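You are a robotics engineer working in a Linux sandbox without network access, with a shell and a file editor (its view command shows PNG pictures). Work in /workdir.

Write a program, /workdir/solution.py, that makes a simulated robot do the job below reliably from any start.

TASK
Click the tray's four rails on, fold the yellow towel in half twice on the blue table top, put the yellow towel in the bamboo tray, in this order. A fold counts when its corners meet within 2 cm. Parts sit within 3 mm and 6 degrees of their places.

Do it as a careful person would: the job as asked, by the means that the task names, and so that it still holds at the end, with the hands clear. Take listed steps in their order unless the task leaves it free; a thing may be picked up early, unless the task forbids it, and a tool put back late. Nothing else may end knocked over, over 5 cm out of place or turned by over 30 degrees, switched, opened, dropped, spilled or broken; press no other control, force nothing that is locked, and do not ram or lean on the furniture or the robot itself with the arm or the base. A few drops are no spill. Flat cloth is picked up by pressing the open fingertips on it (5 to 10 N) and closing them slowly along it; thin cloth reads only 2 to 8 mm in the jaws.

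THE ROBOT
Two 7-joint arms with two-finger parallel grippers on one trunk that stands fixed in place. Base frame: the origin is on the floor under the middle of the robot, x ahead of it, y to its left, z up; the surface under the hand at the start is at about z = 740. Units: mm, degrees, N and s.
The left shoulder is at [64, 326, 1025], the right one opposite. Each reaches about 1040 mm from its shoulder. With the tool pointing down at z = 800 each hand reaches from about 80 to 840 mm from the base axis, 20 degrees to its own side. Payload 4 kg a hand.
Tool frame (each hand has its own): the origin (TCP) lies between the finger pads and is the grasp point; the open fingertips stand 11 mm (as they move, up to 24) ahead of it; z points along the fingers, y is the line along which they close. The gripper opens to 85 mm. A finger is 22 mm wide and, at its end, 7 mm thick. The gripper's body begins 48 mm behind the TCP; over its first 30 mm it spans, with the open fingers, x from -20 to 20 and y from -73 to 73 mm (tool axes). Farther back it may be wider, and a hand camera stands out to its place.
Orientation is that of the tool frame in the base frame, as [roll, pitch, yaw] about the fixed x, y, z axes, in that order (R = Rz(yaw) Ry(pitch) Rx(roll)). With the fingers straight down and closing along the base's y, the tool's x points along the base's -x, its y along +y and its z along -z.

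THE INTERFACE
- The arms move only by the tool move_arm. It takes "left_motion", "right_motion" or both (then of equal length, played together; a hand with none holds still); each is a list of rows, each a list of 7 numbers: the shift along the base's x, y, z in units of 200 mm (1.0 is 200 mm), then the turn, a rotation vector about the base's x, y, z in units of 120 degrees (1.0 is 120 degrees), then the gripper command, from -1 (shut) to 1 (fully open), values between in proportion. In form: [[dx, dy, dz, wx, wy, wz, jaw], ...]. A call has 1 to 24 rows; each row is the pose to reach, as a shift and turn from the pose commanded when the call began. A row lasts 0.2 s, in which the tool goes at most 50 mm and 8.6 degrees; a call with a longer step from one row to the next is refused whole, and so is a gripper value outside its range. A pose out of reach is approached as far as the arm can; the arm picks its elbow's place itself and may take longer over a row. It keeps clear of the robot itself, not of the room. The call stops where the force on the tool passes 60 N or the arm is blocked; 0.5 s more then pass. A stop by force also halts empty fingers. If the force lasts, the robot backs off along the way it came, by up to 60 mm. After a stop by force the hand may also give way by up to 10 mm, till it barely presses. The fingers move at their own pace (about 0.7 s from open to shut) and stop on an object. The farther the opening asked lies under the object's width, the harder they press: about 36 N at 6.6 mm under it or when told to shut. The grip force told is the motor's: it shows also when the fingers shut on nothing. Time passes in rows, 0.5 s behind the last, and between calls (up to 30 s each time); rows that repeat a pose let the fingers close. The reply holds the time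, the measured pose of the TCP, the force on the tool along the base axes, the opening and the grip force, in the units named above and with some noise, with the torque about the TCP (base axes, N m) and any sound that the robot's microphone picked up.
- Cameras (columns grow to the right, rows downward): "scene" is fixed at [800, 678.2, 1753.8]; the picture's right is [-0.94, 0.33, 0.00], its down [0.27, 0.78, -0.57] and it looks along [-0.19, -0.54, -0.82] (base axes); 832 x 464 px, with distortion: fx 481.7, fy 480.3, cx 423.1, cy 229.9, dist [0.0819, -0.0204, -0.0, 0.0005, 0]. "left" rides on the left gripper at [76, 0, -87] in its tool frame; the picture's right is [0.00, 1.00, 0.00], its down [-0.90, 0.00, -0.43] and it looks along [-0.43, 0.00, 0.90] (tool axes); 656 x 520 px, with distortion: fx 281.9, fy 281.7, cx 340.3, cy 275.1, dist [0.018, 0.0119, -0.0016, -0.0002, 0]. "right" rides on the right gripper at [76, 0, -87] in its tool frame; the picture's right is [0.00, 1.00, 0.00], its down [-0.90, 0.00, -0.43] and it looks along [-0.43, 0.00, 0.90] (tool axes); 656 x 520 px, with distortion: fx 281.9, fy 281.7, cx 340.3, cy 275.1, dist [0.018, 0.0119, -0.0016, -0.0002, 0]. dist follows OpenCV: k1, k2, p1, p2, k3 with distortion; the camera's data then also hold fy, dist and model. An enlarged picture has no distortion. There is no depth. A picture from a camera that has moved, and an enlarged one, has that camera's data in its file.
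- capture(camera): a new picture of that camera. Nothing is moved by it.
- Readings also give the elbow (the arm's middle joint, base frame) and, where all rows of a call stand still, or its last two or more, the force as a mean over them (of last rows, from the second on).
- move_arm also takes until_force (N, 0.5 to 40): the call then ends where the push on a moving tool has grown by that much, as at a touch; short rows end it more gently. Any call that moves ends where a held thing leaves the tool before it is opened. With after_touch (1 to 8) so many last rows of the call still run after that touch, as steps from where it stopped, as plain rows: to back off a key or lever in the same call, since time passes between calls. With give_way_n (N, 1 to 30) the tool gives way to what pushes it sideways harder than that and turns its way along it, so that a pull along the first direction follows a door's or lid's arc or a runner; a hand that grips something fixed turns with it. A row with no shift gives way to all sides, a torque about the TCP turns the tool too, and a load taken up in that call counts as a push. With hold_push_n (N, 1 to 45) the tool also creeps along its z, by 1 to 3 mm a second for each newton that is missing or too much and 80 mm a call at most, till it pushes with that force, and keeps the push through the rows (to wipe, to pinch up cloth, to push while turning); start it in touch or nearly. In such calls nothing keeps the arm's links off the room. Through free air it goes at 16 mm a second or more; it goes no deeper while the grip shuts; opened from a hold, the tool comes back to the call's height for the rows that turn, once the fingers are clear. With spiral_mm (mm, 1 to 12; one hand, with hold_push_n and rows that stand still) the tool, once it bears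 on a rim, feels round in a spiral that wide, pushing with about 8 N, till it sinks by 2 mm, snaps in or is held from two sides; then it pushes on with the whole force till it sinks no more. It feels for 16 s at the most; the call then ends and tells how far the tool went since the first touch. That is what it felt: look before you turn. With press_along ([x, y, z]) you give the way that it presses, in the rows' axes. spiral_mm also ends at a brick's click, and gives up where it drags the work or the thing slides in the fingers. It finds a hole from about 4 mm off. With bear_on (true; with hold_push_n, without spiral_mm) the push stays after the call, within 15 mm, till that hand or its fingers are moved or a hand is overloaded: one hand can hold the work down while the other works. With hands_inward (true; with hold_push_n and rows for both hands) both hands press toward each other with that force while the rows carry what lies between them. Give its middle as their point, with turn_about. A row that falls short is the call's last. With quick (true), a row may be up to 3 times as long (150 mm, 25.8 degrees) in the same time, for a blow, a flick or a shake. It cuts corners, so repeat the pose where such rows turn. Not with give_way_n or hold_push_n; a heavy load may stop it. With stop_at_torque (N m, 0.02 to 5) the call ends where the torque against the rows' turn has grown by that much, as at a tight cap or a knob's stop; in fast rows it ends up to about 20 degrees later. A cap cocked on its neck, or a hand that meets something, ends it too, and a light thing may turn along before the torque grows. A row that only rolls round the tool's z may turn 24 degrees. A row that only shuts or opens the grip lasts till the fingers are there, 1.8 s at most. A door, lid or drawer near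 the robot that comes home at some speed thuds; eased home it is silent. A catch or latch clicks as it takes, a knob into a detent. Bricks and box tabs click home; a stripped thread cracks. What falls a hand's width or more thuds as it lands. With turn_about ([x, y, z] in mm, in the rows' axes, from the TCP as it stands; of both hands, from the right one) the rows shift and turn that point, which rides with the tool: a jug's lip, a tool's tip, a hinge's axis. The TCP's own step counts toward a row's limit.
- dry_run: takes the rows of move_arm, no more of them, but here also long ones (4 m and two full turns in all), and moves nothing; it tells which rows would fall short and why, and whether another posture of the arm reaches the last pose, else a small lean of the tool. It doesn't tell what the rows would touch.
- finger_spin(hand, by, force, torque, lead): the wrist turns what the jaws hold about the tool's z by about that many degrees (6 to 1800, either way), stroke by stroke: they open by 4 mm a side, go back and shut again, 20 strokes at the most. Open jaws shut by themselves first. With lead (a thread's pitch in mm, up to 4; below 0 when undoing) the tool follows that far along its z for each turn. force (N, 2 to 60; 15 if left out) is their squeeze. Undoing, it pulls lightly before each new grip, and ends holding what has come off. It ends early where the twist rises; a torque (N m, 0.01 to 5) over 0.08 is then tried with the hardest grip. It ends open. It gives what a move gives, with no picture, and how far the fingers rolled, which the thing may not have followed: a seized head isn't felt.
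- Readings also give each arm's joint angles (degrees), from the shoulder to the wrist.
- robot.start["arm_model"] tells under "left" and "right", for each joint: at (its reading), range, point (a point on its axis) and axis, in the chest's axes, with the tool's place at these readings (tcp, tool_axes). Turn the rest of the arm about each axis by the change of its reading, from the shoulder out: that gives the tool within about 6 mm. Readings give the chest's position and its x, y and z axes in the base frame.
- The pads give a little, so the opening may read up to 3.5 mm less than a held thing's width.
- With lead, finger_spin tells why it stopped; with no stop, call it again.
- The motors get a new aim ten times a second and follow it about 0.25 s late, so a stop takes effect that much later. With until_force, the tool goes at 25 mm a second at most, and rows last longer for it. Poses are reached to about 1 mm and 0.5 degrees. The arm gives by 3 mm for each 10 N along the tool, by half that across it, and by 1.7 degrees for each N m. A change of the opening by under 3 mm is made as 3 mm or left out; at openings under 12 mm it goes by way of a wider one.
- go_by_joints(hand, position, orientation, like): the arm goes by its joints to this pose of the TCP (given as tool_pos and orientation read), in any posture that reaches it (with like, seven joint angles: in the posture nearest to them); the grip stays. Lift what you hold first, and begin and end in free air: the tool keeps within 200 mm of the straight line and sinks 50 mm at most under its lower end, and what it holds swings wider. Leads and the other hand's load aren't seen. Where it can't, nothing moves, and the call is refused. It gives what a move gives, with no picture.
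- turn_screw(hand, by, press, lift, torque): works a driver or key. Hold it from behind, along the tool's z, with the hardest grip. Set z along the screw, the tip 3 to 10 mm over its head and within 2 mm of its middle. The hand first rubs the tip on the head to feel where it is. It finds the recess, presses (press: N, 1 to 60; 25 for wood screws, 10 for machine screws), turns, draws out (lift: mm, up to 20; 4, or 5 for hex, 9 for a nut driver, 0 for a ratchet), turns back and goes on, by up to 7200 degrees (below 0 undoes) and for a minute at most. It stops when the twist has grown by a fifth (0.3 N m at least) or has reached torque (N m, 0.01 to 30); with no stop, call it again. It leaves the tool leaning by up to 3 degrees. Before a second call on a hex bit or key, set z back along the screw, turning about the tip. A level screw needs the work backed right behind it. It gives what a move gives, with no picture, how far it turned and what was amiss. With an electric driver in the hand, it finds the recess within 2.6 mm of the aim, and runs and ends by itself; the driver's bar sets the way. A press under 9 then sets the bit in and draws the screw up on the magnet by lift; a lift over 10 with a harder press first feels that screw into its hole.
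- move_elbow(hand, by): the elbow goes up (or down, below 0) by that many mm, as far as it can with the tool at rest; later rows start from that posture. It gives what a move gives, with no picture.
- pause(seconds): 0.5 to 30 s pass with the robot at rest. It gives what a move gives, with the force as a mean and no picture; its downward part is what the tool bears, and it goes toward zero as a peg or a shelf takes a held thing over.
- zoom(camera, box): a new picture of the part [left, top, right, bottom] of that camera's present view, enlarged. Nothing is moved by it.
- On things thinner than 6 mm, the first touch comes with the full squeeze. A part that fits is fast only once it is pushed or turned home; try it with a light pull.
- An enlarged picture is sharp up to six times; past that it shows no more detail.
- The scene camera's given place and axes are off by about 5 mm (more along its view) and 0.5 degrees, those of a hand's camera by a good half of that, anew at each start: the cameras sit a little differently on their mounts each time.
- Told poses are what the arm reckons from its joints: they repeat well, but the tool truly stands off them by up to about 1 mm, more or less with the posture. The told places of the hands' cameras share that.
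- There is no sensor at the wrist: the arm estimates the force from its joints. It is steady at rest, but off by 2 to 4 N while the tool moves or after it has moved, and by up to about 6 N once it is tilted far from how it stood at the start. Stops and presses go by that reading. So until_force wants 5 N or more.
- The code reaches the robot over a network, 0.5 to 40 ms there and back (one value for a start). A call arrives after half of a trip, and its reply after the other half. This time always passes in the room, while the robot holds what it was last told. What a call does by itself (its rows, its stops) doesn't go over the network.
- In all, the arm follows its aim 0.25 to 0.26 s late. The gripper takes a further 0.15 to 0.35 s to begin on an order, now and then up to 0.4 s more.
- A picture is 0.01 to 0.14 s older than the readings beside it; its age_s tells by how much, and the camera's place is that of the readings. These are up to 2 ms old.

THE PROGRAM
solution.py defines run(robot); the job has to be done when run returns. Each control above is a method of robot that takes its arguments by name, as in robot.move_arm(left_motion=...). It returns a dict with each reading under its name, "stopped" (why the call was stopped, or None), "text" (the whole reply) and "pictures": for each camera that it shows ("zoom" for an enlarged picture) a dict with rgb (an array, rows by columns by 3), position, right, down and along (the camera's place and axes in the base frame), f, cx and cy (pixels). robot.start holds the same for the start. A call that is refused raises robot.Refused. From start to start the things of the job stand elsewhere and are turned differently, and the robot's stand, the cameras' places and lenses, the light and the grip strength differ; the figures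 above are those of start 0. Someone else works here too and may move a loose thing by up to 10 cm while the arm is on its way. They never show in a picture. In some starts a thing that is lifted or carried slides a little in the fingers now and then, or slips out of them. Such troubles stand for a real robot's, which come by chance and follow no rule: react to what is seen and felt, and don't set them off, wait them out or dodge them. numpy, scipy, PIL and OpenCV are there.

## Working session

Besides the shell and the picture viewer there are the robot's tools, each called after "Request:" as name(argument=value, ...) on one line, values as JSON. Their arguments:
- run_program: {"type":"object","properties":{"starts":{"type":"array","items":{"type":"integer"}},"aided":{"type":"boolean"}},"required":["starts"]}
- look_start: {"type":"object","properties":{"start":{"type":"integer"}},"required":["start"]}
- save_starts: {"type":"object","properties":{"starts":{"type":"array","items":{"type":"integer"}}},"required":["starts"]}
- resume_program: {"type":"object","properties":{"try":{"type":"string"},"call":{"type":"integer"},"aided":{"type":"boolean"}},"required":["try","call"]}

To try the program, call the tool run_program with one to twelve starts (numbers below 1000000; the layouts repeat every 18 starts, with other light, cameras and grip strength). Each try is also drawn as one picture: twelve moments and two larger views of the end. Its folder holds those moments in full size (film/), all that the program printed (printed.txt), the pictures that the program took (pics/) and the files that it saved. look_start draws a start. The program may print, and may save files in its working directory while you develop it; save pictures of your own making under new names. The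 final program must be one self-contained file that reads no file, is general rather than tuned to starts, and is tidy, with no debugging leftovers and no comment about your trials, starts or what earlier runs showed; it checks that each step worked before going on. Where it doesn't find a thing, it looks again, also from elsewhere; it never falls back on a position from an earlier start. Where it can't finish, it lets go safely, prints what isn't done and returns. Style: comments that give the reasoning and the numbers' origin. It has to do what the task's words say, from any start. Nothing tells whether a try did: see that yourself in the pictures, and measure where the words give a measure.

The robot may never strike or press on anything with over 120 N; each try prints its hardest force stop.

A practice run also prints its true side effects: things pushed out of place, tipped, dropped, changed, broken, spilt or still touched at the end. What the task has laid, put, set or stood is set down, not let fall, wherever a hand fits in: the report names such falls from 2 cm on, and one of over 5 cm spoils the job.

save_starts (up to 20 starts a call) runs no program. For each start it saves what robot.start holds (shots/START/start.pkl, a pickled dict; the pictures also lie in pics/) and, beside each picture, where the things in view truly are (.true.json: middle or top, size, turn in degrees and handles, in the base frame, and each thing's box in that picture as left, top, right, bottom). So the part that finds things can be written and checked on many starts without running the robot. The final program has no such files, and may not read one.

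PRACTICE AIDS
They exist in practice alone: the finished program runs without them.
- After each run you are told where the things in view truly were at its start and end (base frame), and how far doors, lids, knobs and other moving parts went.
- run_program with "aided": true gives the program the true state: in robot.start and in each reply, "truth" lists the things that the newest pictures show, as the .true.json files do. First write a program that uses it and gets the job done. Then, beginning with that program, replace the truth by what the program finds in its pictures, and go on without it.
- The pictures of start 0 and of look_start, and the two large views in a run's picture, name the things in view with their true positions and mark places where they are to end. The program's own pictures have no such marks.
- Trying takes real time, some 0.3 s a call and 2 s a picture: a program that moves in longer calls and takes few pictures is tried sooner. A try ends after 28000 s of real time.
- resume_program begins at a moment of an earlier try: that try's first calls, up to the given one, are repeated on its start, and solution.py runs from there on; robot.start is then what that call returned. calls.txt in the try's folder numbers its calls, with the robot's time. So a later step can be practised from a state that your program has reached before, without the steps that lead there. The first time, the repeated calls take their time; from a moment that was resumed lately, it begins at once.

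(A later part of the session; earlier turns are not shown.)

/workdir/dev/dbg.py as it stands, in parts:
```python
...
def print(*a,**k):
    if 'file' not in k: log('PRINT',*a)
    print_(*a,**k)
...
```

```bash
cd /workdir/dev; cat railwork.py tray.py | head -480
```

```text
# ---------------------------------------------------------------- handling the tray

BAR_AHEAD = 12.0        # an upright rail's bar is held this far ahead of the TCP: the pads cover it
SEATED_Z = RIM_Z + BAR_HEIGHT[UPRIGHT] + BAR_AHEAD      # the TCP's height on a rail that is home
CARRY_Z = 865.0         # clear of the crumpled towel, which stands 70 high


def update_tray(bench, *views):
    """Measure the tray afresh, and search round its old place if someone has moved it.
    Its sides keep their numbers."""
    tray, _ = fit_tray(views, bench.tray, bench.filled)
    if tray is None:
        rough = search_tray(views[0], bench.tray[:2], 160)
        if rough is None:
            return False
        rough[2] = bench.tray[2] + wrap(rough[2] - bench.tray[2], 180)
        tray, _ = fit_tray(views, rough, bench.filled)
    if tray is not None:
        bench.tray = tray
    return tray is not None


def locate_tray(bench):
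    """Look for the tray where it was, then over the whole top. Returns the picture that showed it."""
    for shift in (None, (-50, -280), (60, -330), (-60, -60), (-120, -400)):
        if shift:
            rough = search_tray(bench.look_at("right", bench.table + shift, 540), bench.table + shift, 330)
            if rough is None:
                continue
            if bench.tray is not None:
                rough[2] = bench.tray[2] + wrap(rough[2] - bench.tray[2], 180)
            bench.tray = rough
        if bench.tray is not None:
            view = bench.look_at("right", bench.tray[:2], 430)
            if update_tray(bench, view):
                return view
    raise Stuck("the tray was not found")


def calibrate_on_tray(bench):
    """The pins take a rail only within 1.5 mm, and the camera's told place is off by 3. Seen from
    three headings the tray must stay put, which gives the camera's true place."""
    for _ in range(3):
        locate_tray(bench)
        bearing = outward("right", bench.tray)
        views = [bench.look_at("right", bench.tray[:2], 300, bearing + turn) for turn in (120, 0, -120)]
        tray, mount = fit_tray(views, bench.tray, bench.filled, np.zeros(6))
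        if tray is not None:
            bench.tray, bench.mount["right"] = tray, mount
            return
    raise Stuck("the tray could not be measured")


def drag_tray(bench, goal):
    """Slide the tray to that pose by the middle of one side, and see where it came to stand."""
    for _ in range(3):
        start = bench.tray.copy()
        if dist(start[:2], goal[:2]) < 12 and abs(goal[2] - start[2]) < 5:
            return
        stages = [start + (goal - start) * t for t in np.linspace(0, 1, 7)]
        # The side that stays nearest the shoulder is the surest to be in reach all the way.
        k = min(range(4), key=lambda k: max(dist(slot(t, k)[0], (420, -326)) for t in stages))
        z = SEATED_Z - 2 if k in bench.filled else FLOOR_Z + TIP + 4
        middle, out, _ = slot(stages[3], k)
        heading = heading_near("right", middle, angle(across(out)), 180) - stages[3][2]
        path = [pose(at(slot(t, k)[0], z), heading + t[2], opening=0) for t in stages]
        bench.move(right=changed(path[0], at(path[0], CARRY_Z), opening=40))
        if not take_hold(bench, "right", changed(path[0], opening=40)):
            locate_tray(bench)
            continue
        try:
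            bench.move(right=path[1:], step=12, turn=4)
        finally:
            bench.grip("right", 40)
            bench.lift("right", CARRY_Z)
        locate_tray(bench)
    if dist(bench.tray[:2], goal[:2]) > 25 or abs(goal[2] - bench.tray[2]) > 12:
        raise Mishap("the tray did not follow the hand")


def take_hold(bench, hand, q):
    """Come down on a rail or the tray's rim, feeling for the last stretch, and shut the jaws on it."""
    bench.move(**{hand: changed(q, shift=-30 * axes(q)[:, 2])})
    # The fingertips may meet the tray's floor or the table a little early, but nothing higher.
    if not bench.move(**{hand: q}, step=5, until_force=12) or bench.q[hand][2] < q[2] + 11:
        bench.grip(hand, 0)
        if holds_bar(bench, hand):
            return True
        bench.grip(hand, q[6])
    bench.lift(hand, CARRY_Z)
    return False


def holds_bar(bench, hand):
    return bench.q[hand][6] < 5 and 10 < bench.width(hand) < 22     # 13 to 15, or 19 over its edges


# ---------------------------------------------------------------- clicking the rails on

def can_reach(hand, xy):
    return in_reach(hand, pose(at(xy, CARRY_Z), 0))


def rail_ends(rail):
    return rail.middle[:2] + np.outer([1, -1], way(rail.heading)) * rail.length / 2


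def hand_for(rail):
    """Only the right hand reaches the tray, and it needs the rail upright; the left can turn one over to it."""
    return "right" if rail.roll == UPRIGHT else "left"


def measure_rail(bench, hand, rough):
    """Look at a rail from the side and from above. That tells how it lies and, after a fall, how high."""
    heading = heading_near(hand, rough.middle, rough.heading, 180)
    side = across(way(heading))
    side *= np.sign(side @ ([480, 100 * SIDE[hand]] - rough.middle[:2]))
    views = [bench.look_at(hand, rough.middle[:2] + s * side, 320, heading) for s in (180, 0)][::-1]
    close = find_rails(views[0], bench, rough.middle[:2], 60, 1)
    if not close:
        return None
    rail = close[0][0]
    round_it = grid(rail.middle, rail.heading, (rail.length / 2 + 15, 32), TABLE_Z, 8.0)[:, [0, -1]]
    alone = ((views[0].sample(round_it, views[0].red) < 0.15) | (bench.inside(round_it) < 12)).mean() > 0.95
    rail = fit_rail([(v, rail_evidence(v, bench)) for v in views], rail, TABLE_Z if alone else TABLE_Z + 70)
    if alone and hand == "left":        # it lies on the top, so a wrong height is the camera's error
        error = (TABLE_Z - foot_of(rail)) / views[0].R[2, 2]
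        bench.mount[hand][2] += error
        rail = rail._replace(middle=rail.middle + error * views[0].R[2])
    if alone or foot_of(rail) < TABLE_Z + 6:
        rail = rail._replace(middle=at(rail.middle, TABLE_Z + BAR_HEIGHT[rail.roll]), pitch=0.0)
    return rail


def loose_rails(bench, skip):
    """Rough places of loose rails: those in the overview, then those that show from elsewhere."""
    def ranked(views):
        found = [f for v in views for f in find_rails(v, bench, v.place[:2] - [60, 0], 450, 4 - len(bench.filled))]
        # One that fell on the tray is in the way. Lying ones come next: they leave room to move the others.
        found.sort(key=lambda f: (f[1] < 0.3, dist(f[0].middle[:2], bench.tray[:2]) > 190,
                                  f[0].roll != LYING, f[0].middle[1]))
        return [rail for rail, _ in found]

    first = ranked(bench.overview)
    yield from first[skip:] + first[:skip]
    for hand, shift in (("left", (90, 200)), ("right", (90, -200)), ("left", (-170, 50)), ("right", (-120, -380))):
        yield from ranked([bench.look_at(hand, bench.table + shift, 480)])


def spot_rail(bench, skip):
    """A loose rail and the hand that is to take it, which has measured it."""
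    for rough in loose_rails(bench, skip):
        hand = hand_for(rough)
        if not can_reach(hand, rough.middle):
            hand = min(HANDS, key=lambda h: dist(rough.middle, SHOULDER[h]))
        rail = measure_rail(bench, hand, rough)
        if rail and hand_for(rail) != hand and can_reach(OTHER[hand], rail.middle):
            hand = OTHER[hand]
            rail = measure_rail(bench, hand, rail)
        if rail:
            return hand, rail
    raise Mishap("no loose rail was found")


def pick_rail(bench, hand, rail, along, lean=(0.0, 0.0)):
    """Take the rail that far from its middle along its heading and lift it. Returns the grasp."""
    point = rail.middle + along * axis_of(rail)
    lean = lean + np.clip(rail.pitch, -25, 25) * way(rail.heading)
    q = reaching(hand, point, heading_near(hand, rail.middle, rail.heading, 180), lean, 34)
    # A rail that lies flat is taken with the fingertips 2 mm over the table.
    q[:3] = point - axes(q)[:, 2] * (BAR_AHEAD if rail.roll == UPRIGHT else TIP + 2 - BAR_HEIGHT[rail.roll])
    bench.move(**{hand: changed(q, shift=-90 * axes(q)[:, 2])})
    if not take_hold(bench, hand, q):
        raise Mishap("the jaws missed the rail")
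    q = bench.q[hand].copy()
    bench.lift(hand, CARRY_Z)
    return q


def free_place(bench, hand):
    """Middle and heading for a rail on the open top, where both hands reach it."""
    cell = 5.0
    level = grid((520, 0), 0, (300, 450), TABLE_Z, cell)
    votes = sum(v.sample(level, 2.0 * v.blue - v.seen) for v in bench.overview)
    room = ndimage.distance_transform_edt((votes > 0) & (bench.inside(level) > 20)) * cell
    spots = np.array([p for p in level[::3, ::3, :2].reshape(-1, 2)
                      if p[0] > 330 and all(dist(p, SHOULDER[h][:2]) < 670 for h in HANDS)])
    places = []
    for heading in range(0, 180, 15):
        line = spots[:, None] + np.linspace(-LONG / 2, LONG / 2, 15)[:, None] * way(heading)
        clear = ndimage.map_coordinates(room, np.moveaxis(line - level[0, 0, :2], 2, 0) / cell, order=1).min(1)
        # 55 mm all round is room enough; beyond that the shorter way is better.
        merit = np.minimum(clear, 55) - 0.01 * np.linalg.norm(spots - bench.q[hand][:2], axis=1)
        places.append((merit.max(), heading, spots[merit.argmax()]))
    _, heading, spot = max(places)
    return spot, heading_near(hand, spot, heading, 180)


def set_down(bench, hand, along=0.0):
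    """Put the held rail, whose middle lies that far toward the camera, on a free part of the top."""
    spot, heading = free_place(bench, hand)
    q = pose(at(spot - along * way(heading), CARRY_Z), heading, opening=0)
    bench.lift(hand, CARRY_Z)
    bench.move(**{hand: q})
    bench.move(**{hand: changed(q, at(q, 800))})
    bench.move(**{hand: changed(q, at(q, 752))}, step=5, until_force=6)
    bench.grip(hand, 36)
    bench.lift(hand, CARRY_Z)


def move_rail(bench, hand, rail, shift):
    """Move a rail into the open: from the top's edge, from on top of something, or toward the other hand.
    shift moves the grasp along it."""
    ends = rail_ends(rail)
    inner = 1.0 if bench.inside(ends[0]) > bench.inside(ends[1]) else -1.0
    along = np.clip(shift + inner * (rail.length / 2 - 60) * (bench.inside(ends).min() < 12),
                    35 - rail.length / 2, rail.length / 2 - 35)     # between the posts
    point, side = rail.middle[:2] + along * way(rail.heading), across(way(rail.heading))
    # Things stand 6 cm beyond the edge, and the knuckles are as wide: the hand leans away from them.
    side *= np.sign(bench.inside(point - side) - bench.inside(point + side))
    grasp = pick_rail(bench, hand, rail, along, 15 * side * (bench.inside(point) < 30))
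    set_down(bench, hand, -along * way(rail.heading) @ way(grasp[3]))


def hand_over(bench, rail):
    """The left hand takes the rail and passes it to the right one. Each leans 45 degrees toward the
    other, so the rail comes a quarter turn nearer to upright."""
    grasp = pick_rail(bench, "left", rail, -30.0)      # between the middle and a short rail's post
    place = np.array([max(bench.table[0] - 120, 480.0), bench.table[1] + 30, CARRY_Z + 15])
    turned = abs(wrap(grasp[3] - rail.heading)) > 90
    giver = pose(place, -180.0 * turned, (0, -45), 0)
    giver[:3] += [-30, 0, 0] - axes(giver)[:, 2] * (grasp[2] - rail.middle[2])
    taker = pose(place, 0, (0, 45), 40)
    taker[:3] += [12, 0, 0] - axes(taker)[:, 2] * BAR_AHEAD
    ready = changed(taker, shift=-90 * axes(taker)[:, 2])
    bench.move(left=giver, right=ready)
    bench.move(right=taker, step=25)
    bench.grip("right", 0)
    if not holds_bar(bench, "right"):
        bench.grip("right", 40)
        bench.move(right=ready)
        raise Mishap("the right hand missed the rail")
    bench.grip("left", 40)
    bench.move(left=changed(bench.q["left"], shift=-90 * axes(giver)[:, 2]))


def rail_in_hand(view, q, length):
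    """How far toward the camera the held rail's middle lies from the TCP, from where its end shows."""
    evidence = (2 * rail_coloured(view) - 1) * view.seen
    shifts = np.arange(-40.0, 106.0 - length / 2, 0.25)     # the picture ends 107 ahead of the TCP
    rails = [Rail(q[:3] + at(s * way(q[3]), -BAR_AHEAD), q[3], length, UPRIGHT) for s in shifts]
    merits = [(evidence[window] * cover).sum() for window, cover in (rail_mask(view, r) for r in rails)]
    k = int(np.argmax(ndimage.gaussian_filter1d(merits, 2.0)))
    if not 4 < k < len(shifts) - 4 or rail_score(view, evidence, rails[k])[1] < -0.1:
        raise Mishap("the rail does not sit right in the hand")
    return shifts[k] + 1.2      # its rounded end makes it look that much shorter


def seat_rail(bench, length):
    """Press the rail that the right hand holds onto the pins of a free side, until it clicks."""
    sides = [k for k in range(4) if k not in bench.filled and slot(bench.tray, k)[2] == length]
    if not sides:
        raise Mishap("the rail's length was misjudged")
    k = max(sides, key=lambda k: dist(slot(bench.tray, k)[0], SHOULDER["right"][:2]))
    for attempt in range(4):
        middle, out, _ = slot(bench.tray, k)
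        heading = heading_near("right", middle, angle(across(out)), 180)
        # The whole tray only fits in the picture crosswise. From the last pose, the held rail's end
        # shows against the tray's light floor.
        looks = [(heading, 30, 1000)]
        if length == LONG:
            looks = [(heading_near("right", middle, heading + 90, 180), 30, 1000), (heading, 100, 970)]
        views, before = [], bench.tray
        for turn, back, z in looks:
            bench.move(right=pose(at(before[:2] - back * way(turn), z), turn, opening=0), left=aside("left"))
            views.append(bench.look("right"))
        if not update_tray(bench, *views):
            raise Mishap("the tray is not where it was")
        if dist(before[:2], bench.tray[:2]) > 25:
            continue
        shift = rail_in_hand(views[-1], bench.q["right"], length)
        middle, out, _ = slot(bench.tray, k)
        heading += wrap(angle(across(out)) - heading, 180)
        # The posts meet the pins' tips 10 mm above home.
        home = pose(at(middle - shift * way(heading), SEATED_Z), heading, opening=0)
        bench.move(right=[changed(home, shift=(0, 0, z)) for z in (60, 28)])
        clicks = bench.clicks
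        if bench.move(right=changed(home, shift=(0, 0, -12)), step=3, until_force=8):
            feel = {"spiral_mm": 3} if attempt else {}
            bench.move(right=bench.q["right"], rest=8, hold_push_n=30 + 3 * attempt, **feel)
        if bench.clicks > clicks:
            bench.filled.add(k)
            bench.grip("right", 40)
            bench.lift("right", CARRY_Z)
            return
        bench.lift("right", CARRY_Z)
    raise Mishap("the rail did not click home")


def empty_hands(bench):
    """After a mishap, a rail that a hand still holds goes back on the table."""
    for hand in sorted(HANDS, key=lambda h: holds_bar(bench, h)):
        if holds_bar(bench, hand):
            bench.move(**{OTHER[hand]: aside(OTHER[hand])})
            set_down(bench, hand)
        elif bench.q[hand][6] < 5 or bench.q[hand][2] < CARRY_Z - 5:
            bench.grip(hand, 40)
            bench.lift(hand, CARRY_Z + 40)


def check_rails(bench):
    """Strike off each side whose rail does not show in its place."""
    view = locate_tray(bench)
    evidence = (2 * rail_coloured(view) - 1) * view.seen
    bench.filled = {k for k in bench.filled if rail_score(view, evidence, seated_rail(bench.tray, k))[1] > 0.45}


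def bring_tray_in_reach(bench):
    sides = [slot(bench.tray, k)[0] for k in range(4) if k not in bench.filled]
    beyond = max(dist(m, SHOULDER["right"][:2]) for m in sides) - 690
    if beyond > 0:
        if bench.tray_home is None:
            bench.tray_home = bench.tray.copy()
        drag_tray(bench, bench.tray - [*(beyond + 25) * way(outward("right", bench.tray)), 0])
    return beyond > 0


def click_rails_on(bench):
    calibrate_on_tray(bench)
    mishaps = 0     # in a row; what fails again is tried with another grasp, then with another rail
    for _ in range(32):
        try:
            empty_hands(bench)
            if len(bench.filled) == 4:
                check_rails(bench)
            if len(bench.filled) == 4:
                return
            if not update_tray(bench, bench.look_over()[1]):
                locate_tray(bench)
            if bring_tray_in_reach(bench):
                continue
            hand, rail = spot_rail(bench, mishaps // 5)
            if (mishaps > 1 or hand != hand_for(rail) or foot_of(rail) > TABLE_Z + 1
                    or bench.inside(rail_ends(rail)).min() < 12):
                move_rail(bench, hand, rail, (0, 0, 35, -35, 0)[mishaps % 5])
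            elif hand == "left":
                hand_over(bench, rail)
            else:       # a little toward the camera, so that even a long rail's end is in the picture
                pick_rail(bench, hand, rail, 14 * way(heading_near(hand, rail.middle, rail.heading, 180) - rail.heading)[0])
            if holds_bar(bench, "right") and rail.roll != OVERTURNED:
                seat_rail(bench, rail.length)
            mishaps = 0
        except Mishap as mishap:
            print("Trying again, because", mishap)
            mishaps += 1
    raise Stuck("not all rails went on")


def survey(bench):
    for hand in HANDS:
        bench.reset_posture(hand, viewing(hand, (560.0, 280.0 * SIDE[hand], TABLE_Z), 0, 560))
    bench.move(**{h: changed(bench.q[h], opening=85) for h in HANDS})
    bench.table = find_table([bench.look(hand) for hand in HANDS])


# ---------------------------------------------------------------- seeing the tray

TRAY_HALF = np.array([150.0, 113.0])     # outer half length and half width
RIM = 14.0                               # width of the rim; the pins stand on its middle line
FLOOR_Z, RIM_Z, RAIL_TOP = 748.0, 766.0, 792.0
LONG, SHORT = 210.0, 140.0               # the rails' lengths


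def slot(tray, k):
    """Middle, outward direction and rail length of side k of the tray (x, y, heading of its length)."""
    out = way(tray[2] + 90.0 * k)
    return tray[:2] + out * (TRAY_HALF[k % 2] - RIM / 2), out, (SHORT, LONG)[k % 2]


def search_tray(view, middle, reach):
    """The rectangle within reach of middle that has bamboo inside and, on most sides, none outside."""
    cell, best = 3.0, (0.0, None)
    level = grid(middle, 0, (reach + 200, reach + 200), RIM_Z - 8, cell)
    # The towel counts half: it may lie in the tray, but folded once it is also just the tray's size.
    wood = view.sample(level, ramp(view.red, 0.15, 0.3) * (1 - ramp(view.yellow - view.red, 0.3, 0.45) / 2) * view.seen)
    blue = view.sample(level, view.blue)
    n = len(level)
    length, width = np.round(2 * TRAY_HALF / cell).astype(int)
    for heading in np.arange(0.0, 180.0, 2.0):
        turn = cv2.getRotationMatrix2D(((n - 1) / 2, (n - 1) / 2), -heading, 1.0)
        w, b = cv2.warpAffine(wood, turn, (n, n)), cv2.warpAffine(blue, turn, (n, n))
        # The neighbouring table is wood too: only blue all round tells the tray from it.
        blue_within = cv2.blur(b, (width, length))
        ring = (cv2.blur(b, (width + 10, length + 10)) * (width + 10) * (length + 10)
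                - blue_within * width * length) / (10 * (width + length + 10))
        score = (cv2.blur(w, (width, length)) - 4 * blue_within).clip(0) ** 2 * ring
        i, j = np.unravel_index(score.argmax(), score.shape)
        if score[i, j] > best[0]:
            u, v = (np.array([i, j]) - (n - 1) / 2) * cell
            best = (score[i, j], np.array([*(middle + u * way(heading) + v * across(way(heading))), heading]))
    return best[1] if best[0] > 0.2 else None


def tray_outline(view, tray, filled, span):
    """Pixels on the tray's outline against the blue top, each with its side and height."""
    found = []
    for k in range(4):
        _, out, length = slot(tray, k)
        base = tray[:2] + out * TRAY_HALF[k % 2]
        outside = (view.place[:2] - base) @ out
        if abs(outside) < 6:
            continue
        z = TABLE_Z if outside > 0 else RIM_Z       # from outside, the wall's foot is the outline
        t = np.arange(-TRAY_HALF[1 - k % 2] + 6, TRAY_HALF[1 - k % 2] - 5, 3.0)
        if k in filled and outside < 0:
            t = t[np.abs(t) > length / 2 + 4]
        points = at(base, z) + t[:, None] * at(across(out), 0)
        normals = np.tile(at(out, 0), (len(t), 1))
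        points = points + view.edges(points, normals, span)[:, None] * normals
        sides = points[:, None] + np.array([-2.5, 2.5])[None, :, None] * normals[:, None]
        red, yellow = view.sample(sides, view.red), view.sample(sides, view.yellow)
        bamboo = (yellow[:, 0] - red[:, 0] > -0.03) & (yellow[:, 0] - red[:, 0] < 0.35)
        good = view.shows(sides).all(1) & (red[:, 0] - red[:, 1] > 0.17) & bamboo
        found += [(*uv, k, z) for uv in view.pixels(points[good])]
    return np.array(found).reshape(-1, 4)


def fit_tray(views, tray, filled, mount=None):
    """Refine the tray's pose on its outline. Given a mount and views from several headings, the
    camera's mounting error is solved with it. The pose is None if too little of the outline fits."""
    x = np.concatenate([tray, [0.0], [] if mount is None else mount])
    for span in (12.0, 5.0, 2.5):
        outlines = [tray_outline(v, x[:3], filled, span) for v in views]
        if sum(map(len, outlines)) < 20:
            return None, mount

        def misses(x):
            parts = []
            for view, o in zip(views, outlines):
                if mount is not None:
                    view.correct(x[4:])
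                side = o[:, 2].astype(int)
                p = view.on_level(o[:, :2], o[:, 3])[:, :2] - x[:2]
                parts.append((p * way(x[2] + 90.0 * side).T).sum(1) - TRAY_HALF[side % 2] - x[3])
            # x[3] takes up the blur of the edge; the mount is told to about 3 mm and 0.3 degrees.
            parts.append(x[3:] / np.array([0.3, 3, 3, 3, 0.3, 0.3, 0.3])[:len(x) - 3])
            return np.concatenate(parts)

        x = least_squares(misses, x, loss="soft_l1", f_scale=0.3).x
    side = np.concatenate([o[:, 2] for o in outlines]) % 2
    close = np.abs(misses(x)[:len(side)]) < 1.2
    if close.mean() < 0.7 or min((close & (side == a)).sum() for a in (0, 1)) < 10:
        return None, mount
    return x[:3], (None if mount is None else x[4:])
```

```bash
cd /workdir/dev; for f in b.sh cx.py xq.py x5.py m3.py m2.py m1.py dbg.py e1.py e2.py x9.py s.sh sum.sh q.sh v.sh; do echo "## $f"; cat $f; done; ls ../runs | tail -20
```

```text
## b.sh
#!/bin/sh
cd /workdir/dev; F=""; for f in lib tray rails railwork towel towelwork; do [ -f $f.py ] && F="$F $f.py"; done
cat $F dbg.py "$@" > ../solution.py; python3 -m py_compile ../solution.py && rm -rf ../__pycache__; date
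## cx.py


def boot(robot,state=None,n='',hl=0,hr=0):
    A=Bench(robot)
    if state:
        d=_pickle.load(open(f'/workdir/runs/{state}/state{n}.pkl','rb')); q=d.pop('q'); vars(A).update(d)
        hl,hr=q['left'][3],q['right'][3]
    for h,hd in zip(HANDS,(hl,hr)):
        A.q[h][3]=hd+wrap(A.q[h][3]-hd); A.q[h][6]=A.width(h) if A.width(h)>14 else 0
    return A
def keep(A):
    for f in('state.pkl',f'state{_N[0]}.pkl'): _pickle.dump({k:v for k,v in vars(A).items() if k not in('robot','reply','overview')},open(f,'wb'))
def tc(tag=''):
    t=truth('towel')
    if not t: log(tag,'towel unseen'); return None
    t=t[0]; c=np.array(t['own_corners']); D=np.linalg.norm(c[:,None]-c,axis=2).round().astype(int)
    log(tag,str(c.astype(int).tolist()).replace(', ',','),[D[0,1],D[1,2],D[2,3],D[3,0],D[0,2],D[1,3]],t['lies_open'],int(t['top_z']))
    return c
def tw(A,tag='',cam='scene'):
    A.robot.capture(camera=cam); return tc(tag)
def W(A,tag): log('  ',tag,'w',A.width('left'),A.width('right'),'tips',tip_of(A.q['left']),tip_of(A.q['right']))
def draw(C,size=330):
    v=C.view; L=grid(C.middle,180,(size*.8,size),742,1.4); im=np.clip(v.sample(L,np.exp(v.log)-12),0,255).astype(np.uint8).copy()
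    px=lambda p:tuple(int(x) for x in ((L[0,0,:2]-p)/1.4)[::-1])
    for k in np.flatnonzero(C.pointed): cv2.putText(im,f'{C.pointed[k]:.1f}',px(C.outline[k]),0,.4,(255,255,255),1)
    for t in truth('towel'):
        for i,c in enumerate(t['own_corners']): cv2.circle(im,px(np.array(c[:2])),3,(255,0,0),1)
    if C.shape(0).faults.max()<30: cv2.polylines(im,[np.array([px(p) for p in C.shape(0).corners])],True,(0,255,255),1)
    cv2.putText(im,f'{C.area:.2f}',(4,34),0,.45,(255,255,255),1)
    cv2.imwrite(f'c{_N[0]:03d}.png',im[...,::-1])
_see=see_towel
def see_towel(A,*a):
    C=_see(A,*a); draw(C); keep(A); tc(f'see {C.area:.2f}'); return C
trace('unroll',after=lambda r,b,c,s,k:['side',k,s.faults,s.lengths])
trace('press_down',after=lambda r,b,c,p:[tip_of(b.q[h])[:2] for h in p])
_fmt0=_fmt
def _fmt(x): return '' if isinstance(x,Cloth) else _fmt0(x)
## xq.py
def popq():
    L=open('/workdir/dev/queue').read().split('\n'); open('/workdir/dev/queue','w').write('\n'.join(L[1:])); log('VARIANT',L[0]); return eval('dict('+L[0]+')')
def rel(A,tag,pic=0,frame=None):
    mid=(tip_of(A.q['left'])+tip_of(A.q['right']))/2; e=unit((A.q['left']-A.q['right'])[:2])
    if frame: mid,e=frame
    if pic: zoom(A,(mid+at(mid,740))/2,pic)
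    else: A.robot.capture(camera='scene')
    t=truth('towel')[0]; c=np.array(t['own_corners']); D=np.linalg.norm(c[:,None]-c,axis=2).round().astype(int)
    r=np.column_stack([(c[:,:2]-mid[:2])@e,(c[:,:2]-mid[:2])@-across(e),c[:,2]-740]).round().astype(int)
    log(tag,str(r.tolist()).replace(', ',','),[D[0,1],D[1,2],D[2,3],D[3,0],D[0,2],D[1,3]],'w',A.width('left'),A.width('right'),'z',round(mid[2]-740),int(t['top_z']-740))
    return mid,e
## x5.py
def towel_stage(A):
    C,S=spread(A); log('SPREAD',S.lengths,S.faults,S.skew)
    fold(A,C,S,(600,80),-40,30)
    C=see_towel(A,360); S=C.shape(-40); log('FOLD1',S.lengths,S.faults,S.skew)
    fold(A,C,S,(630,150),-20,38)
    C=see_towel(A,300); S=C.shape(-20); log('FOLD2',S.lengths,S.faults,S.skew)
    locate_tray(A)
    if A.tray_home is None: A.tray_home=A.tray.copy()
    drag_tray(A,np.array([max(near_x(A)+100,480),-190,A.tray[2]+wrap(90-A.tray[2],180)]))
    C=see_towel(A,300)
    stow(A,C)
    C=see_towel(A,300); S=C.shape(0); log('STOWED',S.lengths,S.faults,S.corners.mean(0),A.tray)
    drag_tray(A,A.tray_home); tc('END')
_carry=carry
def carry(b,st,step=22.):
    _carry(b,st,step); rel(b,'  carried')
_pinch=pinch
def pinch(b,*a):
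    _pinch(b,*a); rel(b,'  pinched')
## m3.py
def run(robot):
    A = Bench(robot)
    try:
        survey(A)
        click_rails_on(A)
        log('RAILS DONE'); keep(A)
        towel_stage(A)
    except Exception as e:
        log('FAILED',_tb.format_exc()[-400:])
## m2.py
def run(robot):
  try:
    A=boot(robot,'029_start19'); A.towel=np.array([570,10.])
    towel_stage(A)
  except Exception: log('FAILED',_tb.format_exc())
## m1.py
def run(robot):
    bench = Bench(robot)
    try:
        survey(bench)
        click_rails_on(bench)
        log('RAILS DONE', [(t['centre'],t['tilt']) for t in truth('rail')])
        _pickle.dump({k:v for k,v in vars(bench).items() if k not in('robot','reply','overview')},open('state.pkl','wb'))
        bench.look_at('left',bench.table+[-40,40],450)
    except Exception as e:
        log('FAILED',_tb.format_exc())
## dbg.py


# ---- development only
import time as _time, pickle as _pickle, json as _json, functools as _ft, traceback as _tb
_LOG = open('log.txt', 'w'); _B=[None]; _N=[0]; _TRUTH=[[]]
def log(*a):
    with np.printoptions(precision=1, suppress=True, linewidth=250, floatmode='maxprec'):
        t=_B[0].reply['time_s'] if _B[0] is not None and hasattr(_B[0],'reply') else 0
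        print(f'[{_N[0]} {t:.0f}s]',*[_fmt(x) for x in a], file=_LOG, flush=True)
def _fmt(x):
    if isinstance(x,(float,np.floating)): return f'{x:.2f}' if abs(x)<10 else f'{x:.1f}'
    if isinstance(x,(tuple,list)): return '('+' '.join(str(_fmt(y)) for y in x)+')'
    if isinstance(x,np.ndarray) and x.size>24: return f'<{x.shape}>'
    if isinstance(x,(View,Bench)): return ''
    return x
print_=print
def print(*a,**k):
    if 'file' not in k: log('PRINT',*a)
    print_(*a,**k)
def truth(name,r=None):
    return [t for t in (_TRUTH[0] if r is None else r.get('truth', [])) if name in t['name'] and 'centre' in t]
class _Robot:
    def __init__(s,r): s.r=r; s.start=r.start; s.Refused=r.Refused
    def __getattr__(s,n):
        f=getattr(s.r,n)
        def g(**k):
            _N[0]+=1; r=f(**k)
            if n in('capture','zoom'): _TRUTH[0]=r.get('truth',[])
            elif n!='dry_run':
                st=r.get('stopped')
                print_(_N[0],n,round(r['time_s']),*[np.round(r[h+k]).astype(int).tolist() for h in HANDS for k in('_tool_pos','_joint angles','_elbow')],file=_J,flush=True)
                if n=='go_by_joints' and _N[0]>2: log('  reset',k['hand'])
                if (st and 'as much as was asked' not in st) or r.get('heard'): log('  STOP' if st else '  heard',(st or '').replace('; the commanded pose is now the measured one','')[:200],r.get('heard'))
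                if 'out of reach' in r['text']: log('  REACH',[l for l in r['text'].split('\n') if 'out of reach' in l or 'joint angles' in l],_B[0].q)
            return r
        return g
_init=Bench.__init__
def _i(self,robot): _B[0]=self; _init(self,_Robot(robot))
Bench.__init__=_i
def trace(*names,after=None):
    for n in names:
        def mk(n,f):
            def g(*a,**k):
                if after is None: log('>',n,*a[1:])
                r=f(*a,**k)
                if after is not None: log('<',n,r,*after(r,*a))
                return r
            return g
        globals()[n]=mk(n,globals()[n])
def brief(A,h,tag=''):
    log('  ',tag,h,A.q[h],'w',A.width(h),'F',np.array(A.reply[h+'_ft_force']))
def joints(A): log('    joints',np.round(A.reply['left_joint angles']),np.round(A.reply['right_joint angles']))
def _near(name,p):
    T=truth(name)
    if not T: return None
    t=min(T,key=lambda t:dist(t['centre'][:2],p[:2])); return (np.array(t['centre']),t['yaw'],t['tilt'])
trace('move_rail','hand_over','seat_rail','drag_tray','set_down')
trace('measure_rail',after=lambda r,b,h,g:[h,'true',r and _near('rail',r.middle)])
trace('calibrate_on_tray',after=lambda r,b:[b.tray,b.mount['right'],'table',b.table])
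trace('rail_in_hand',after=lambda r,v,q,l:['true',(lambda t:t and ((t[0][:2]-q[:2])@way(q[3]),(t[0][:2]-q[:2])@across(way(q[3])),q[2]-t[0][2],t[2]))(_near('rail',q)),'tray',_B[0].tray,_near('bamboo',q)])
trace('check_rails',after=lambda r,b:[b.filled])
_J=open('joints.txt','w')
def zoom(bench,point,mm=120):
    p=bench.robot.capture(camera='scene')['pictures']['scene']
    R=np.array([p['right'],p['down'],p['along']]); c=R@(np.array(point,float)-p['position'])
    u,v=p['cx']+p['f']*c[0]/c[2],p['cy']+p['f']*c[1]/c[2]; r=mm*p['f']/c[2]
    return bench.robot.zoom(camera='scene',box=[int(u-r),int(v-r*.7),int(u+r),int(v+r*.7)])
## e1.py
def TC(A):
    A.robot.capture(camera='scene'); return np.array(truth('towel')[0]['own_corners'])
def hands(P,e,z,opening=0.,lean=(0,0)):
    """P: hand -> xy; e: heading from right to left; cameras outward"""
    return {h:reaching(h,at(P[h],z),e-180*(h=='right'),np.array(lean,float),opening) for h in P}
def go(A,sts,**k): A.move(**{h:[s[h] for s in sts] for h in sts[0]},**k)
def hem_pinch(A,L,R,d,span,tail,along=20,push=7,creep=1.,n=5):
    e=unit(L-R); hd=angle(e); hd=90+wrap(hd-90)
    P={'left':L-along*e+d*(tail+span/2),'right':R+along*e+d*(tail+span/2)}
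    A.go_empty(30,**hands(P,hd,860,span)); A.move(**hands(P,hd,752,span))
    A.move(**{h:A.q[h] for h in HANDS},rest=6,hold_push_n=push)
    A.move(**{h:[changed(A.q[h],opening=w,shift=at(d,0)*creep*(span-w)/2) for w in np.linspace(span-4,0,max(2,int(span/n)))] for h in HANDS},rest=2,hold_push_n=push)
    return {h:tip_of(A.q[h])[:2] for h in HANDS},hd
def report(A,tag,ids,ref,d,hd):
    c=TC(A); out=[]
    for h in HANDS:
        for i in np.atleast_1d(ids[h]):
            r=c[i,:2]-ref[h]; out.append([int(round(x)) for x in (r@d,r@way(hd)*SIDE[h],c[i,2]-740)])
    log(tag,str(out).replace(', ',','),'w',A.width('left'),A.width('right'),'top',int(truth('towel')[0]['top_z']-740)); return c
def pics(A,on):
    if on:
        for h in HANDS: A.robot.zoom(camera=h,box=[190,220,490,450])
def flip(A,D=240,span=30,tail=14,zend=8,sweep=70,op=30,pic=0,along=20,**k):
    c=TC(A); o=np.argsort(c[:,0]); far=sorted(o[2:],key=lambda i:-c[i,1]); ids=dict(zip(HANDS,far))
    L,R=c[far,:2]; d=across(unit(L-R))
    P,hd=hem_pinch(A,L,R,d,span,tail,along,**k); m=tail+span
    report(A,' pinched',ids,P,d,hd); pics(A,pic)
    r=D/2-m; S=lambda s,z,w=0.:hands({h:P[h]+s*d for h in P},hd,740+z,w)
    go(A,[S(r*.8,r*.85),S(r*1.2,r*.85),S(2*r,zend+8),S(2*r,zend)],step=15)
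    G={'left':L+D*d,'right':R+D*d}
    report(A,' down',ids,G,d,hd); pics(A,pic)
    go(A,[S(2*r,zend,op)]); 
    if pic: report(A,' open',ids,G,d,hd); pics(A,pic)
    if sweep: go(A,[S(2*r+sweep,zend,op)],step=10)
    go(A,[S(2*r+sweep,60,op)]); go(A,[S(2*r+sweep,60,85)])
    report(A,'FLIP',ids,G,d,hd); pics(A,pic)
def relay(A,span=30,tail=14,y=150,pic=0,along=20,x0=400,**k):
    c=TC(A); o=np.argsort(c[:,0]); near=sorted(o[:2],key=lambda i:-c[i,1]); ids=dict(zip(HANDS,near))
    L,R=c[near,:2]; d=-across(unit(L-R))
    P,hd=hem_pinch(A,L,R,d,span,tail,along,**k); m=tail+span; gap=dist(*P.values())
    report(A,' pinched',ids,P,d,hd)
    H=313-m; S=lambda x,z:hands({h:np.array([x,y+SIDE[h]*gap/2]) for h in P},90,740+z)
    go(A,[hands({h:P[h]+d*150 for h in P},hd,740+H*.6),S(600,H+50),S(x0+313+60,H+35)],step=20)
    go(A,[S(x0+313-10,H-5),S(x0+m+H*.4,H*.4),S(x0+m,10)],step=15)
    d=np.array([1.,0]); G={h:np.array([x0,y+SIDE[h]*(gap/2+along)]) for h in HANDS}
    unpinch(A,span,d); A.move(**{h:changed(A.q[h],shift=(0,0,60)) for h in HANDS}); A.move(**{h:changed(A.q[h],opening=85) for h in HANDS})
    report(A,'RELAY',ids,G,d,90); pics(A,pic); tc('   ')
    A.towel=np.array([x0+156,y])
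## e2.py
def zp(A,h): A.robot.zoom(camera=h,box=[220,205,460,395])
def one_pinch(A,h,xy,hd,span,push=7,n=5,end=0,pic=1,lift=55,regrip=0):
    Q=lambda z,w:reaching(h,at(xy,z),hd,opening=w)
    A.move(**{h:Q(830,span)}); A.move(**{h:Q(752,span)})
    A.move(**{h:A.q[h]},rest=6,hold_push_n=push); z0=tip_of(A.q[h])[2]
    ws=list(np.linspace(span-4,end,max(2,int(span/n)))); k=len([w for w in ws if w>16])
    A.move(**{h:[changed(A.q[h],opening=w) for w in ws[:k]]},rest=2,hold_push_n=push)
    if pic: zp(A,h)
    A.move(**{h:[changed(A.q[h],opening=w) for w in ws[k:]]},rest=2,hold_push_n=push); W=[A.width(h)]
    if pic: zp(A,h)
    q=A.q[h].copy()
    if regrip:
        A.move(**{h:changed(q,opening=16)}); A.move(**{h:changed(q,opening=16,shift=(0,0,regrip))}); A.move(**{h:changed(A.q[h],opening=end)}); W.append(A.width(h))
    for dz in (14,lift):
        try: A.move(**{h:changed(q,shift=(*(-way(hd)*dz*.2),dz))},step=10)
        except Mishap as m: log(m)
        W.append(A.width(h))
        if pic: zp(A,h)
    tc('  up'); log('  w',W,'F',np.array(A.reply[h+'_ft_force']),z0)
    A.move(**{h:changed(q,shift=(0,0,5))},step=12)
    A.move(**{h:A.q[h]},rest=6,hold_push_n=5)
    A.move(**{h:[changed(A.q[h],opening=w) for w in np.linspace(8,min(span+6,85),int(span/5))]},rest=2,hold_push_n=5)
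    A.move(**{h:changed(A.q[h],shift=(0,0,30))})
    if pic: zp(A,h)
    tc('  after')
## x9.py
def run(robot):
  try:
    A=boot(robot,'051_start71',182); C=Cloth(A,A.look('right')); S=C.shape(0)
    fold(A,C,S,(560,60),-40,30,44.); C=see_towel(A,360); S=C.shape(-40); log(S.lengths,S.faults)
    a,b=S.side(0); e=unit(b-a); hd=angle(e)-90; n=way(hd)
    for s,v in ((-95,dict(span=66)),(95,dict(span=34)),(-30,dict(span=50,push=4)),(35,dict(span=50,push=12))):
        log('==',s,v); one_pinch(A,'right',(a+b)/2+s*e-28*n,hd,**v)
  except Exception: log('FAILED',_tb.format_exc())
_pinch=pinch
def pinch(b,*a):
    _pinch(b,*a); rel(b,'  pinched')
## s.sh
#!/bin/sh
# s.sh RUN FROM [starts]: the log of each start from the line that matches FROM
cd /workdir; R=$1; P=$2; shift; shift
for d in $(if [ $# = 0 ]; then ls -d runs/${R}_*; else for s in "$@"; do echo runs/${R}_start$s; done; fi); do echo "== $d"; sed -n "/$P/,\$p" $d/log.txt | grep -v "reset\|press_down\|< carry\|drag_tray\|^$" | cut -c1-170; done
## sum.sh
#!/bin/sh
# sum.sh RUN: the towel stage in short
cd /workdir; for d in runs/$1_*; do echo "== $d $(sed -n '/RAILS DONE/,/SPREAD/p' $d/log.txt | grep -o 'see [01]\.[0-9]*\|side [0-9]\|Trying again.*' | sed 's/see //; s/Trying again, because/!/' | cut -c1-40 | tr '\n' ' ')"; grep -A12 "FAILED" $d/log.txt | tail -2; sed -n '/SPREAD/,$p' $d/log.txt | grep "see\|FOLD\|SPREAD\|STOWED\|PRINT\|STOP" | sed 's/^\[[0-9]* [0-9]*s\] //; s/\[\[.*\]\]//; s/\. / /g; s/\.[0-9]\([] ]\)/\1/g' | tr '\n' '|' | sed 's/  */ /g'; echo; done
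## q.sh
#!/bin/sh
# q.sh FROM [grep]: logs of all runs from that number on
cd /workdir; for d in runs/*; do n=$(basename $d | cut -c1-3); [ $n -ge $1 ] && { echo "== $d"; grep -v "reset\|press_down\|^$" $d/log.txt | grep "${2:-.}" | sed 's/^\[[0-9]* [0-9]*s\] //' | cut -c1-200; }; done; date
## v.sh
#!/bin/sh
# v.sh RUN [cols] [width] [pattern]: log, and montage of the drawn maps and of the pictures that match
cd /workdir; R=$(ls -d runs/$1* | head -1); grep -v KEPT $R/log.txt | cut -c1-200; grep KEPT $R/log.txt | tail -1; tail -1 $R/calls.txt | cut -c1-60
python3 dev/mont.py pics/m.png ${2:-3} ${3:-472} $(ls $R/c[0-9]*.png) $(ls $R/pics/*.png | grep -v /000_ | grep "${4:-zoom}")
045_start38
046_start38
047_start38
048_start38
049_start38
050_start42
051_start54
051_start56
051_start57
051_start58
051_start59
051_start61
051_start62
051_start64
051_start66
051_start68
051_start70
051_start71
052_start71
053_start71
```

View /workdir/start0/pics/000_scene.png

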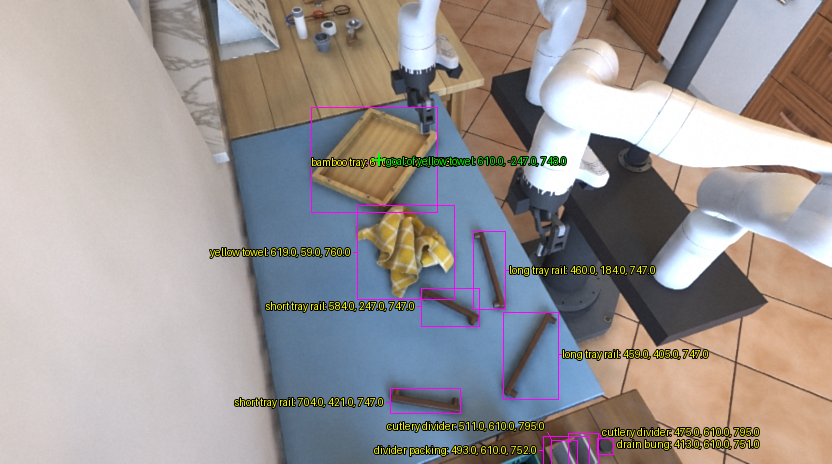

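```bash
cd /workdir; python3 - <<'E'
import json
d=json.load(open('shots/0/pics/000_scene.true.json'))
for t in (d if isinstance(d,list) else d.get('things',d)):
    if 'towel' in str(t.get('name','')) or 'tray' in str(t.get('name','')): print(t)
E
dev/sum.sh 051 | cut -c1-600; cat runs/051_start64/printed.txt | tail -5; ls runs/051_start64
```

```text
{'name': 'bamboo tray', 'centre': [610.0, -247.0, 758.0], 'size': [226.0, 300.0, 36.0], 'yaw': 133.0, 'tilt': 0, 'foot_top_z': [740.0, 776.0], 'box': [311, 107, 437, 212]}
{'name': 'long tray rail', 'centre': [459.0, 405.0, 747.0], 'size': [15.0, 210.0, 26.0], 'yaw': 127.0, 'tilt': 90, 'foot_top_z': [740.0, 755.0], 'box': [503, 312, 558, 399]}
{'name': 'long tray rail', 'centre': [460.0, 184.0, 747.0], 'size': [15.0, 210.0, 26.0], 'yaw': -9.0, 'tilt': 90, 'foot_top_z': [740.0, 755.0], 'box': [473, 231, 505, 309]}
{'name': 'short tray rail', 'centre': [704.0, 421.0, 747.0], 'size': [140.0, 15.0, 26.0], 'yaw': 152.0, 'tilt': 90, 'foot_top_z': [740.0, 755.0], 'box': [390, 388, 460, 413]}
{'name': 'short tray rail', 'centre': [584.0, 247.0, 747.0], 'size': [140.0, 15.0, 26.0], 'yaw': -49.0, 'tilt': 90, 'foot_top_z': [740.0, 755.0], 'box': [421, 288, 479, 326]}
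{'name': 'yellow towel', 'centre': [619.0, 59.0, 760.0], 'corners': [[533.0, 140.0, 744.0], [592.0, -45.0, 763.0], [728.0, -18.0, 745.0], [679.0, 187.0, 741.0]], 'top_z': 809.0, 'own_corners': [[558.0, 159.0, 741.0], [555.0, 16.0, 741.0], [733.0, -3.0, 741.0], [679.0, 187.0, 741.0]], 'lies_open': 0.22, 'box': [357, 205, 454, 299]}
{'name': 'bamboo tray', 'top': [610.0, -247.0, 748.0], 'size': [198.0, 272.0], 'yaw': -47.0}
== runs/051_start54 0.23 0.49 0.68 0.77 0.93 0.96 side 3 0.75 1.00 
Refused: it found no way there; nothing moved

SPREAD [450 314 453 311] [3 3 5 5] 3.46|
== runs/051_start56 0.22 0.47 ! a pose was out of reach 
<run_path>.Mishap: a pose was out of reach


== runs/051_start57 0.22 0.50 ! a pose was out of reach 
<run_path>.Mishap: a pose was out of reach


== runs/051_start58 0.21 ! stopped in row 14 (left hand): the arm 0.21 0.47 0.67 0.96 1.00 
<run_path>.Mishap: stopped in row 19 (right hand): the arm was blocked (hand on the other arm)

SPREAD [445 313 451 315] [4 4 4 4] 4.92|see 0.51 (17 313 19 309 327 295) 0.50 771|FOLD1 [328 208 319 234] [10 6 4 10] 16.9| STOP stopped in row 19 (right hand): the arm was blocked (hand on the other arm) None|
== runs/051_start59 0.25 0.52 0.67 0.87 0.92 side 3 0.68 0.93 0.97 side 1 0.74 0.97 1.00 side 2 0.80 1.01 
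SPREAD [451 308 456 317] [3 5 5 3] 8.32|see 0.50 (27 315 87 306 322 307) 0.49 767|FOLD1 [324 213 313 225] [8 5 7 8] 4.05|see 0.28 (45 59 47 43 14 60) 0.27 773|FOLD2 [222 163 244 186] [14 10 13 14] 0.33|see 0.28 (45 59 47 43 14 60) 0.27 773|see 0.25 (69 83 38 40 15 77) 0.25 784|STOWED [220 149 241 156] [18 11 23 17 ] [ 513 -194] [ 490 -189 89]|
== runs/051_start61 0.22 0.44 ! a pose was out of reach 
<run_path>.Mishap: a pose was out of reach


== runs/051_start62 0.23 0.50 0.88 0.91 side 3 0.71 0.94 0.96 side 1 0.71 0.96 0.96 side 3 0.74 0.98 1.01 
SPREAD [454 311 445 318] [5 4 4 5] 8.94|see 0.54 (56 316 43 316 355 275) 0.54 758|FOLD1 [362 213 315 249] [46 10 10 46 ] 23.6|see 0.30 (73 45 22 49 34 24) 0.29 772|FOLD2 [249 169 234 193] [23 8 7 23] 16.7|see 0.31 (73 45 22 49 34 24) 0.29 772|see 0.25 (67 54 18 40 36 36) 0.24 783|STOWED [216 158 241 152] [ 6 7 10 12] [ 499 -192 ] [ 489 -190 89]|
== runs/051_start64 0.23 0.53 0.93 0.96 side 3 0.74 0.99 1.00 1.01 
SPREAD [450 313 448 316 ] [3 4 3 3] 7.91|see 0.52 (12 312 3 315 314 313) 0.51 754|FOLD1 [316 228 321 228] [3 3 3 3 ] 1.86|see 0.29 (16 15 43 43 5 52) 0.28 759|FOLD2 [242 155 230 200] [32 2 4 32 ] 17.8|see 0.29 (16 15 43 43 5 52) 0.28 759|see 0.26 (15 17 39 39 5 38) 0.26 771|STOWED [238 153 221 178] [39 3 8 39] [ 496 -196] [ 489 -196 87]|
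== runs/051_start66 0.22 0.32 0.94 0.97 side 3 0.75 1.00 
<run_path>.Mishap: stopped in row 3 (right hand): the held thing left the tool

SPREAD [447 312 444 316] [3 4 3 3] 2.62|see 0.49 (12 312 5 318 322 308) 0.48 768|FOLD1 [322 215 318 215] [ 9 4 13 9] 6.27| STOP stopped in row 3 (right hand): the held thing left the tool None|
== runs/051_start68 0.22 0.37 0.45 0.62 0.70 0.64 0.69 0.93 0.95 side 3 0.74 0.85 0.97 0.97 side 2 0.79 0.95 0.98 side 3 0.76 0.90 0.98 side 2 0.64 0.98 0.98 side 2 0.66 0.99 
<run_path>.Stuck: the towel would not lie flat

 C,S=spread(A); log('SPREAD',S.lengths,S.faults,S.skew)|
== runs/051_start70 0.25 ! a pose was out of reach 0.25 ! stopped in row 13 (left hand): the arm 0.25 ! stopped in row 13 (left hand): the arm 0.25 ! a pose was out of reach 0.25 ! stopped in row 13 (left hand): the arm 0.25 ! stopped in row 13 (left hand): the arm 0.25 ! a pose was out of reach 
<run_path>.Mishap: a pose was out of reach


== runs/051_start71 0.23 0.52 0.88 0.93 side 3 0.75 1.01 
SPREAD [453 311 453 314] [3 3 7 7] 0.03|see 0.52 (19 311 18 315 330 296) 0.51 756|FOLD1 [329 224 318 228] [10 10 7 6] 4.36|see 0.32 (73 34 176 123 105 161) 0.31 779|FOLD2 [237 194 230 171 ] [34 29 11 11] 15.1|see 0.32 (73 34 176 123 105 161) 0.31 779|see 0.24 (303 24 278 62 301 281) 0.25 808|STOWED [316 142 282 226] [97 59 56 97] [ 561 -161 ] [ 499 -189 87]|
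Trying again, because stopped in row 9 (right hand): the held thing left the tool
Trying again, because stopped in row 12 (right hand): the held thing left the tool
Trying again, because the jaws missed the rail
c240.png
c250.png
c261.png
c270.png
c279.png
c288.png
c297.png
c306.png
c328.png
c348.png
c361.png
c379.png
calls.txt
film
film.png
joints.txt
log.txt
pics
printed.txt
solution.py
state.pkl
state238.pkl
state240.pkl
state250.pkl
state261.pkl
state270.pkl
state279.pkl
state288.pkl
state297.pkl
state306.pkl
state328.pkl
state348.pkl
state361.pkl
state379.pkl
```

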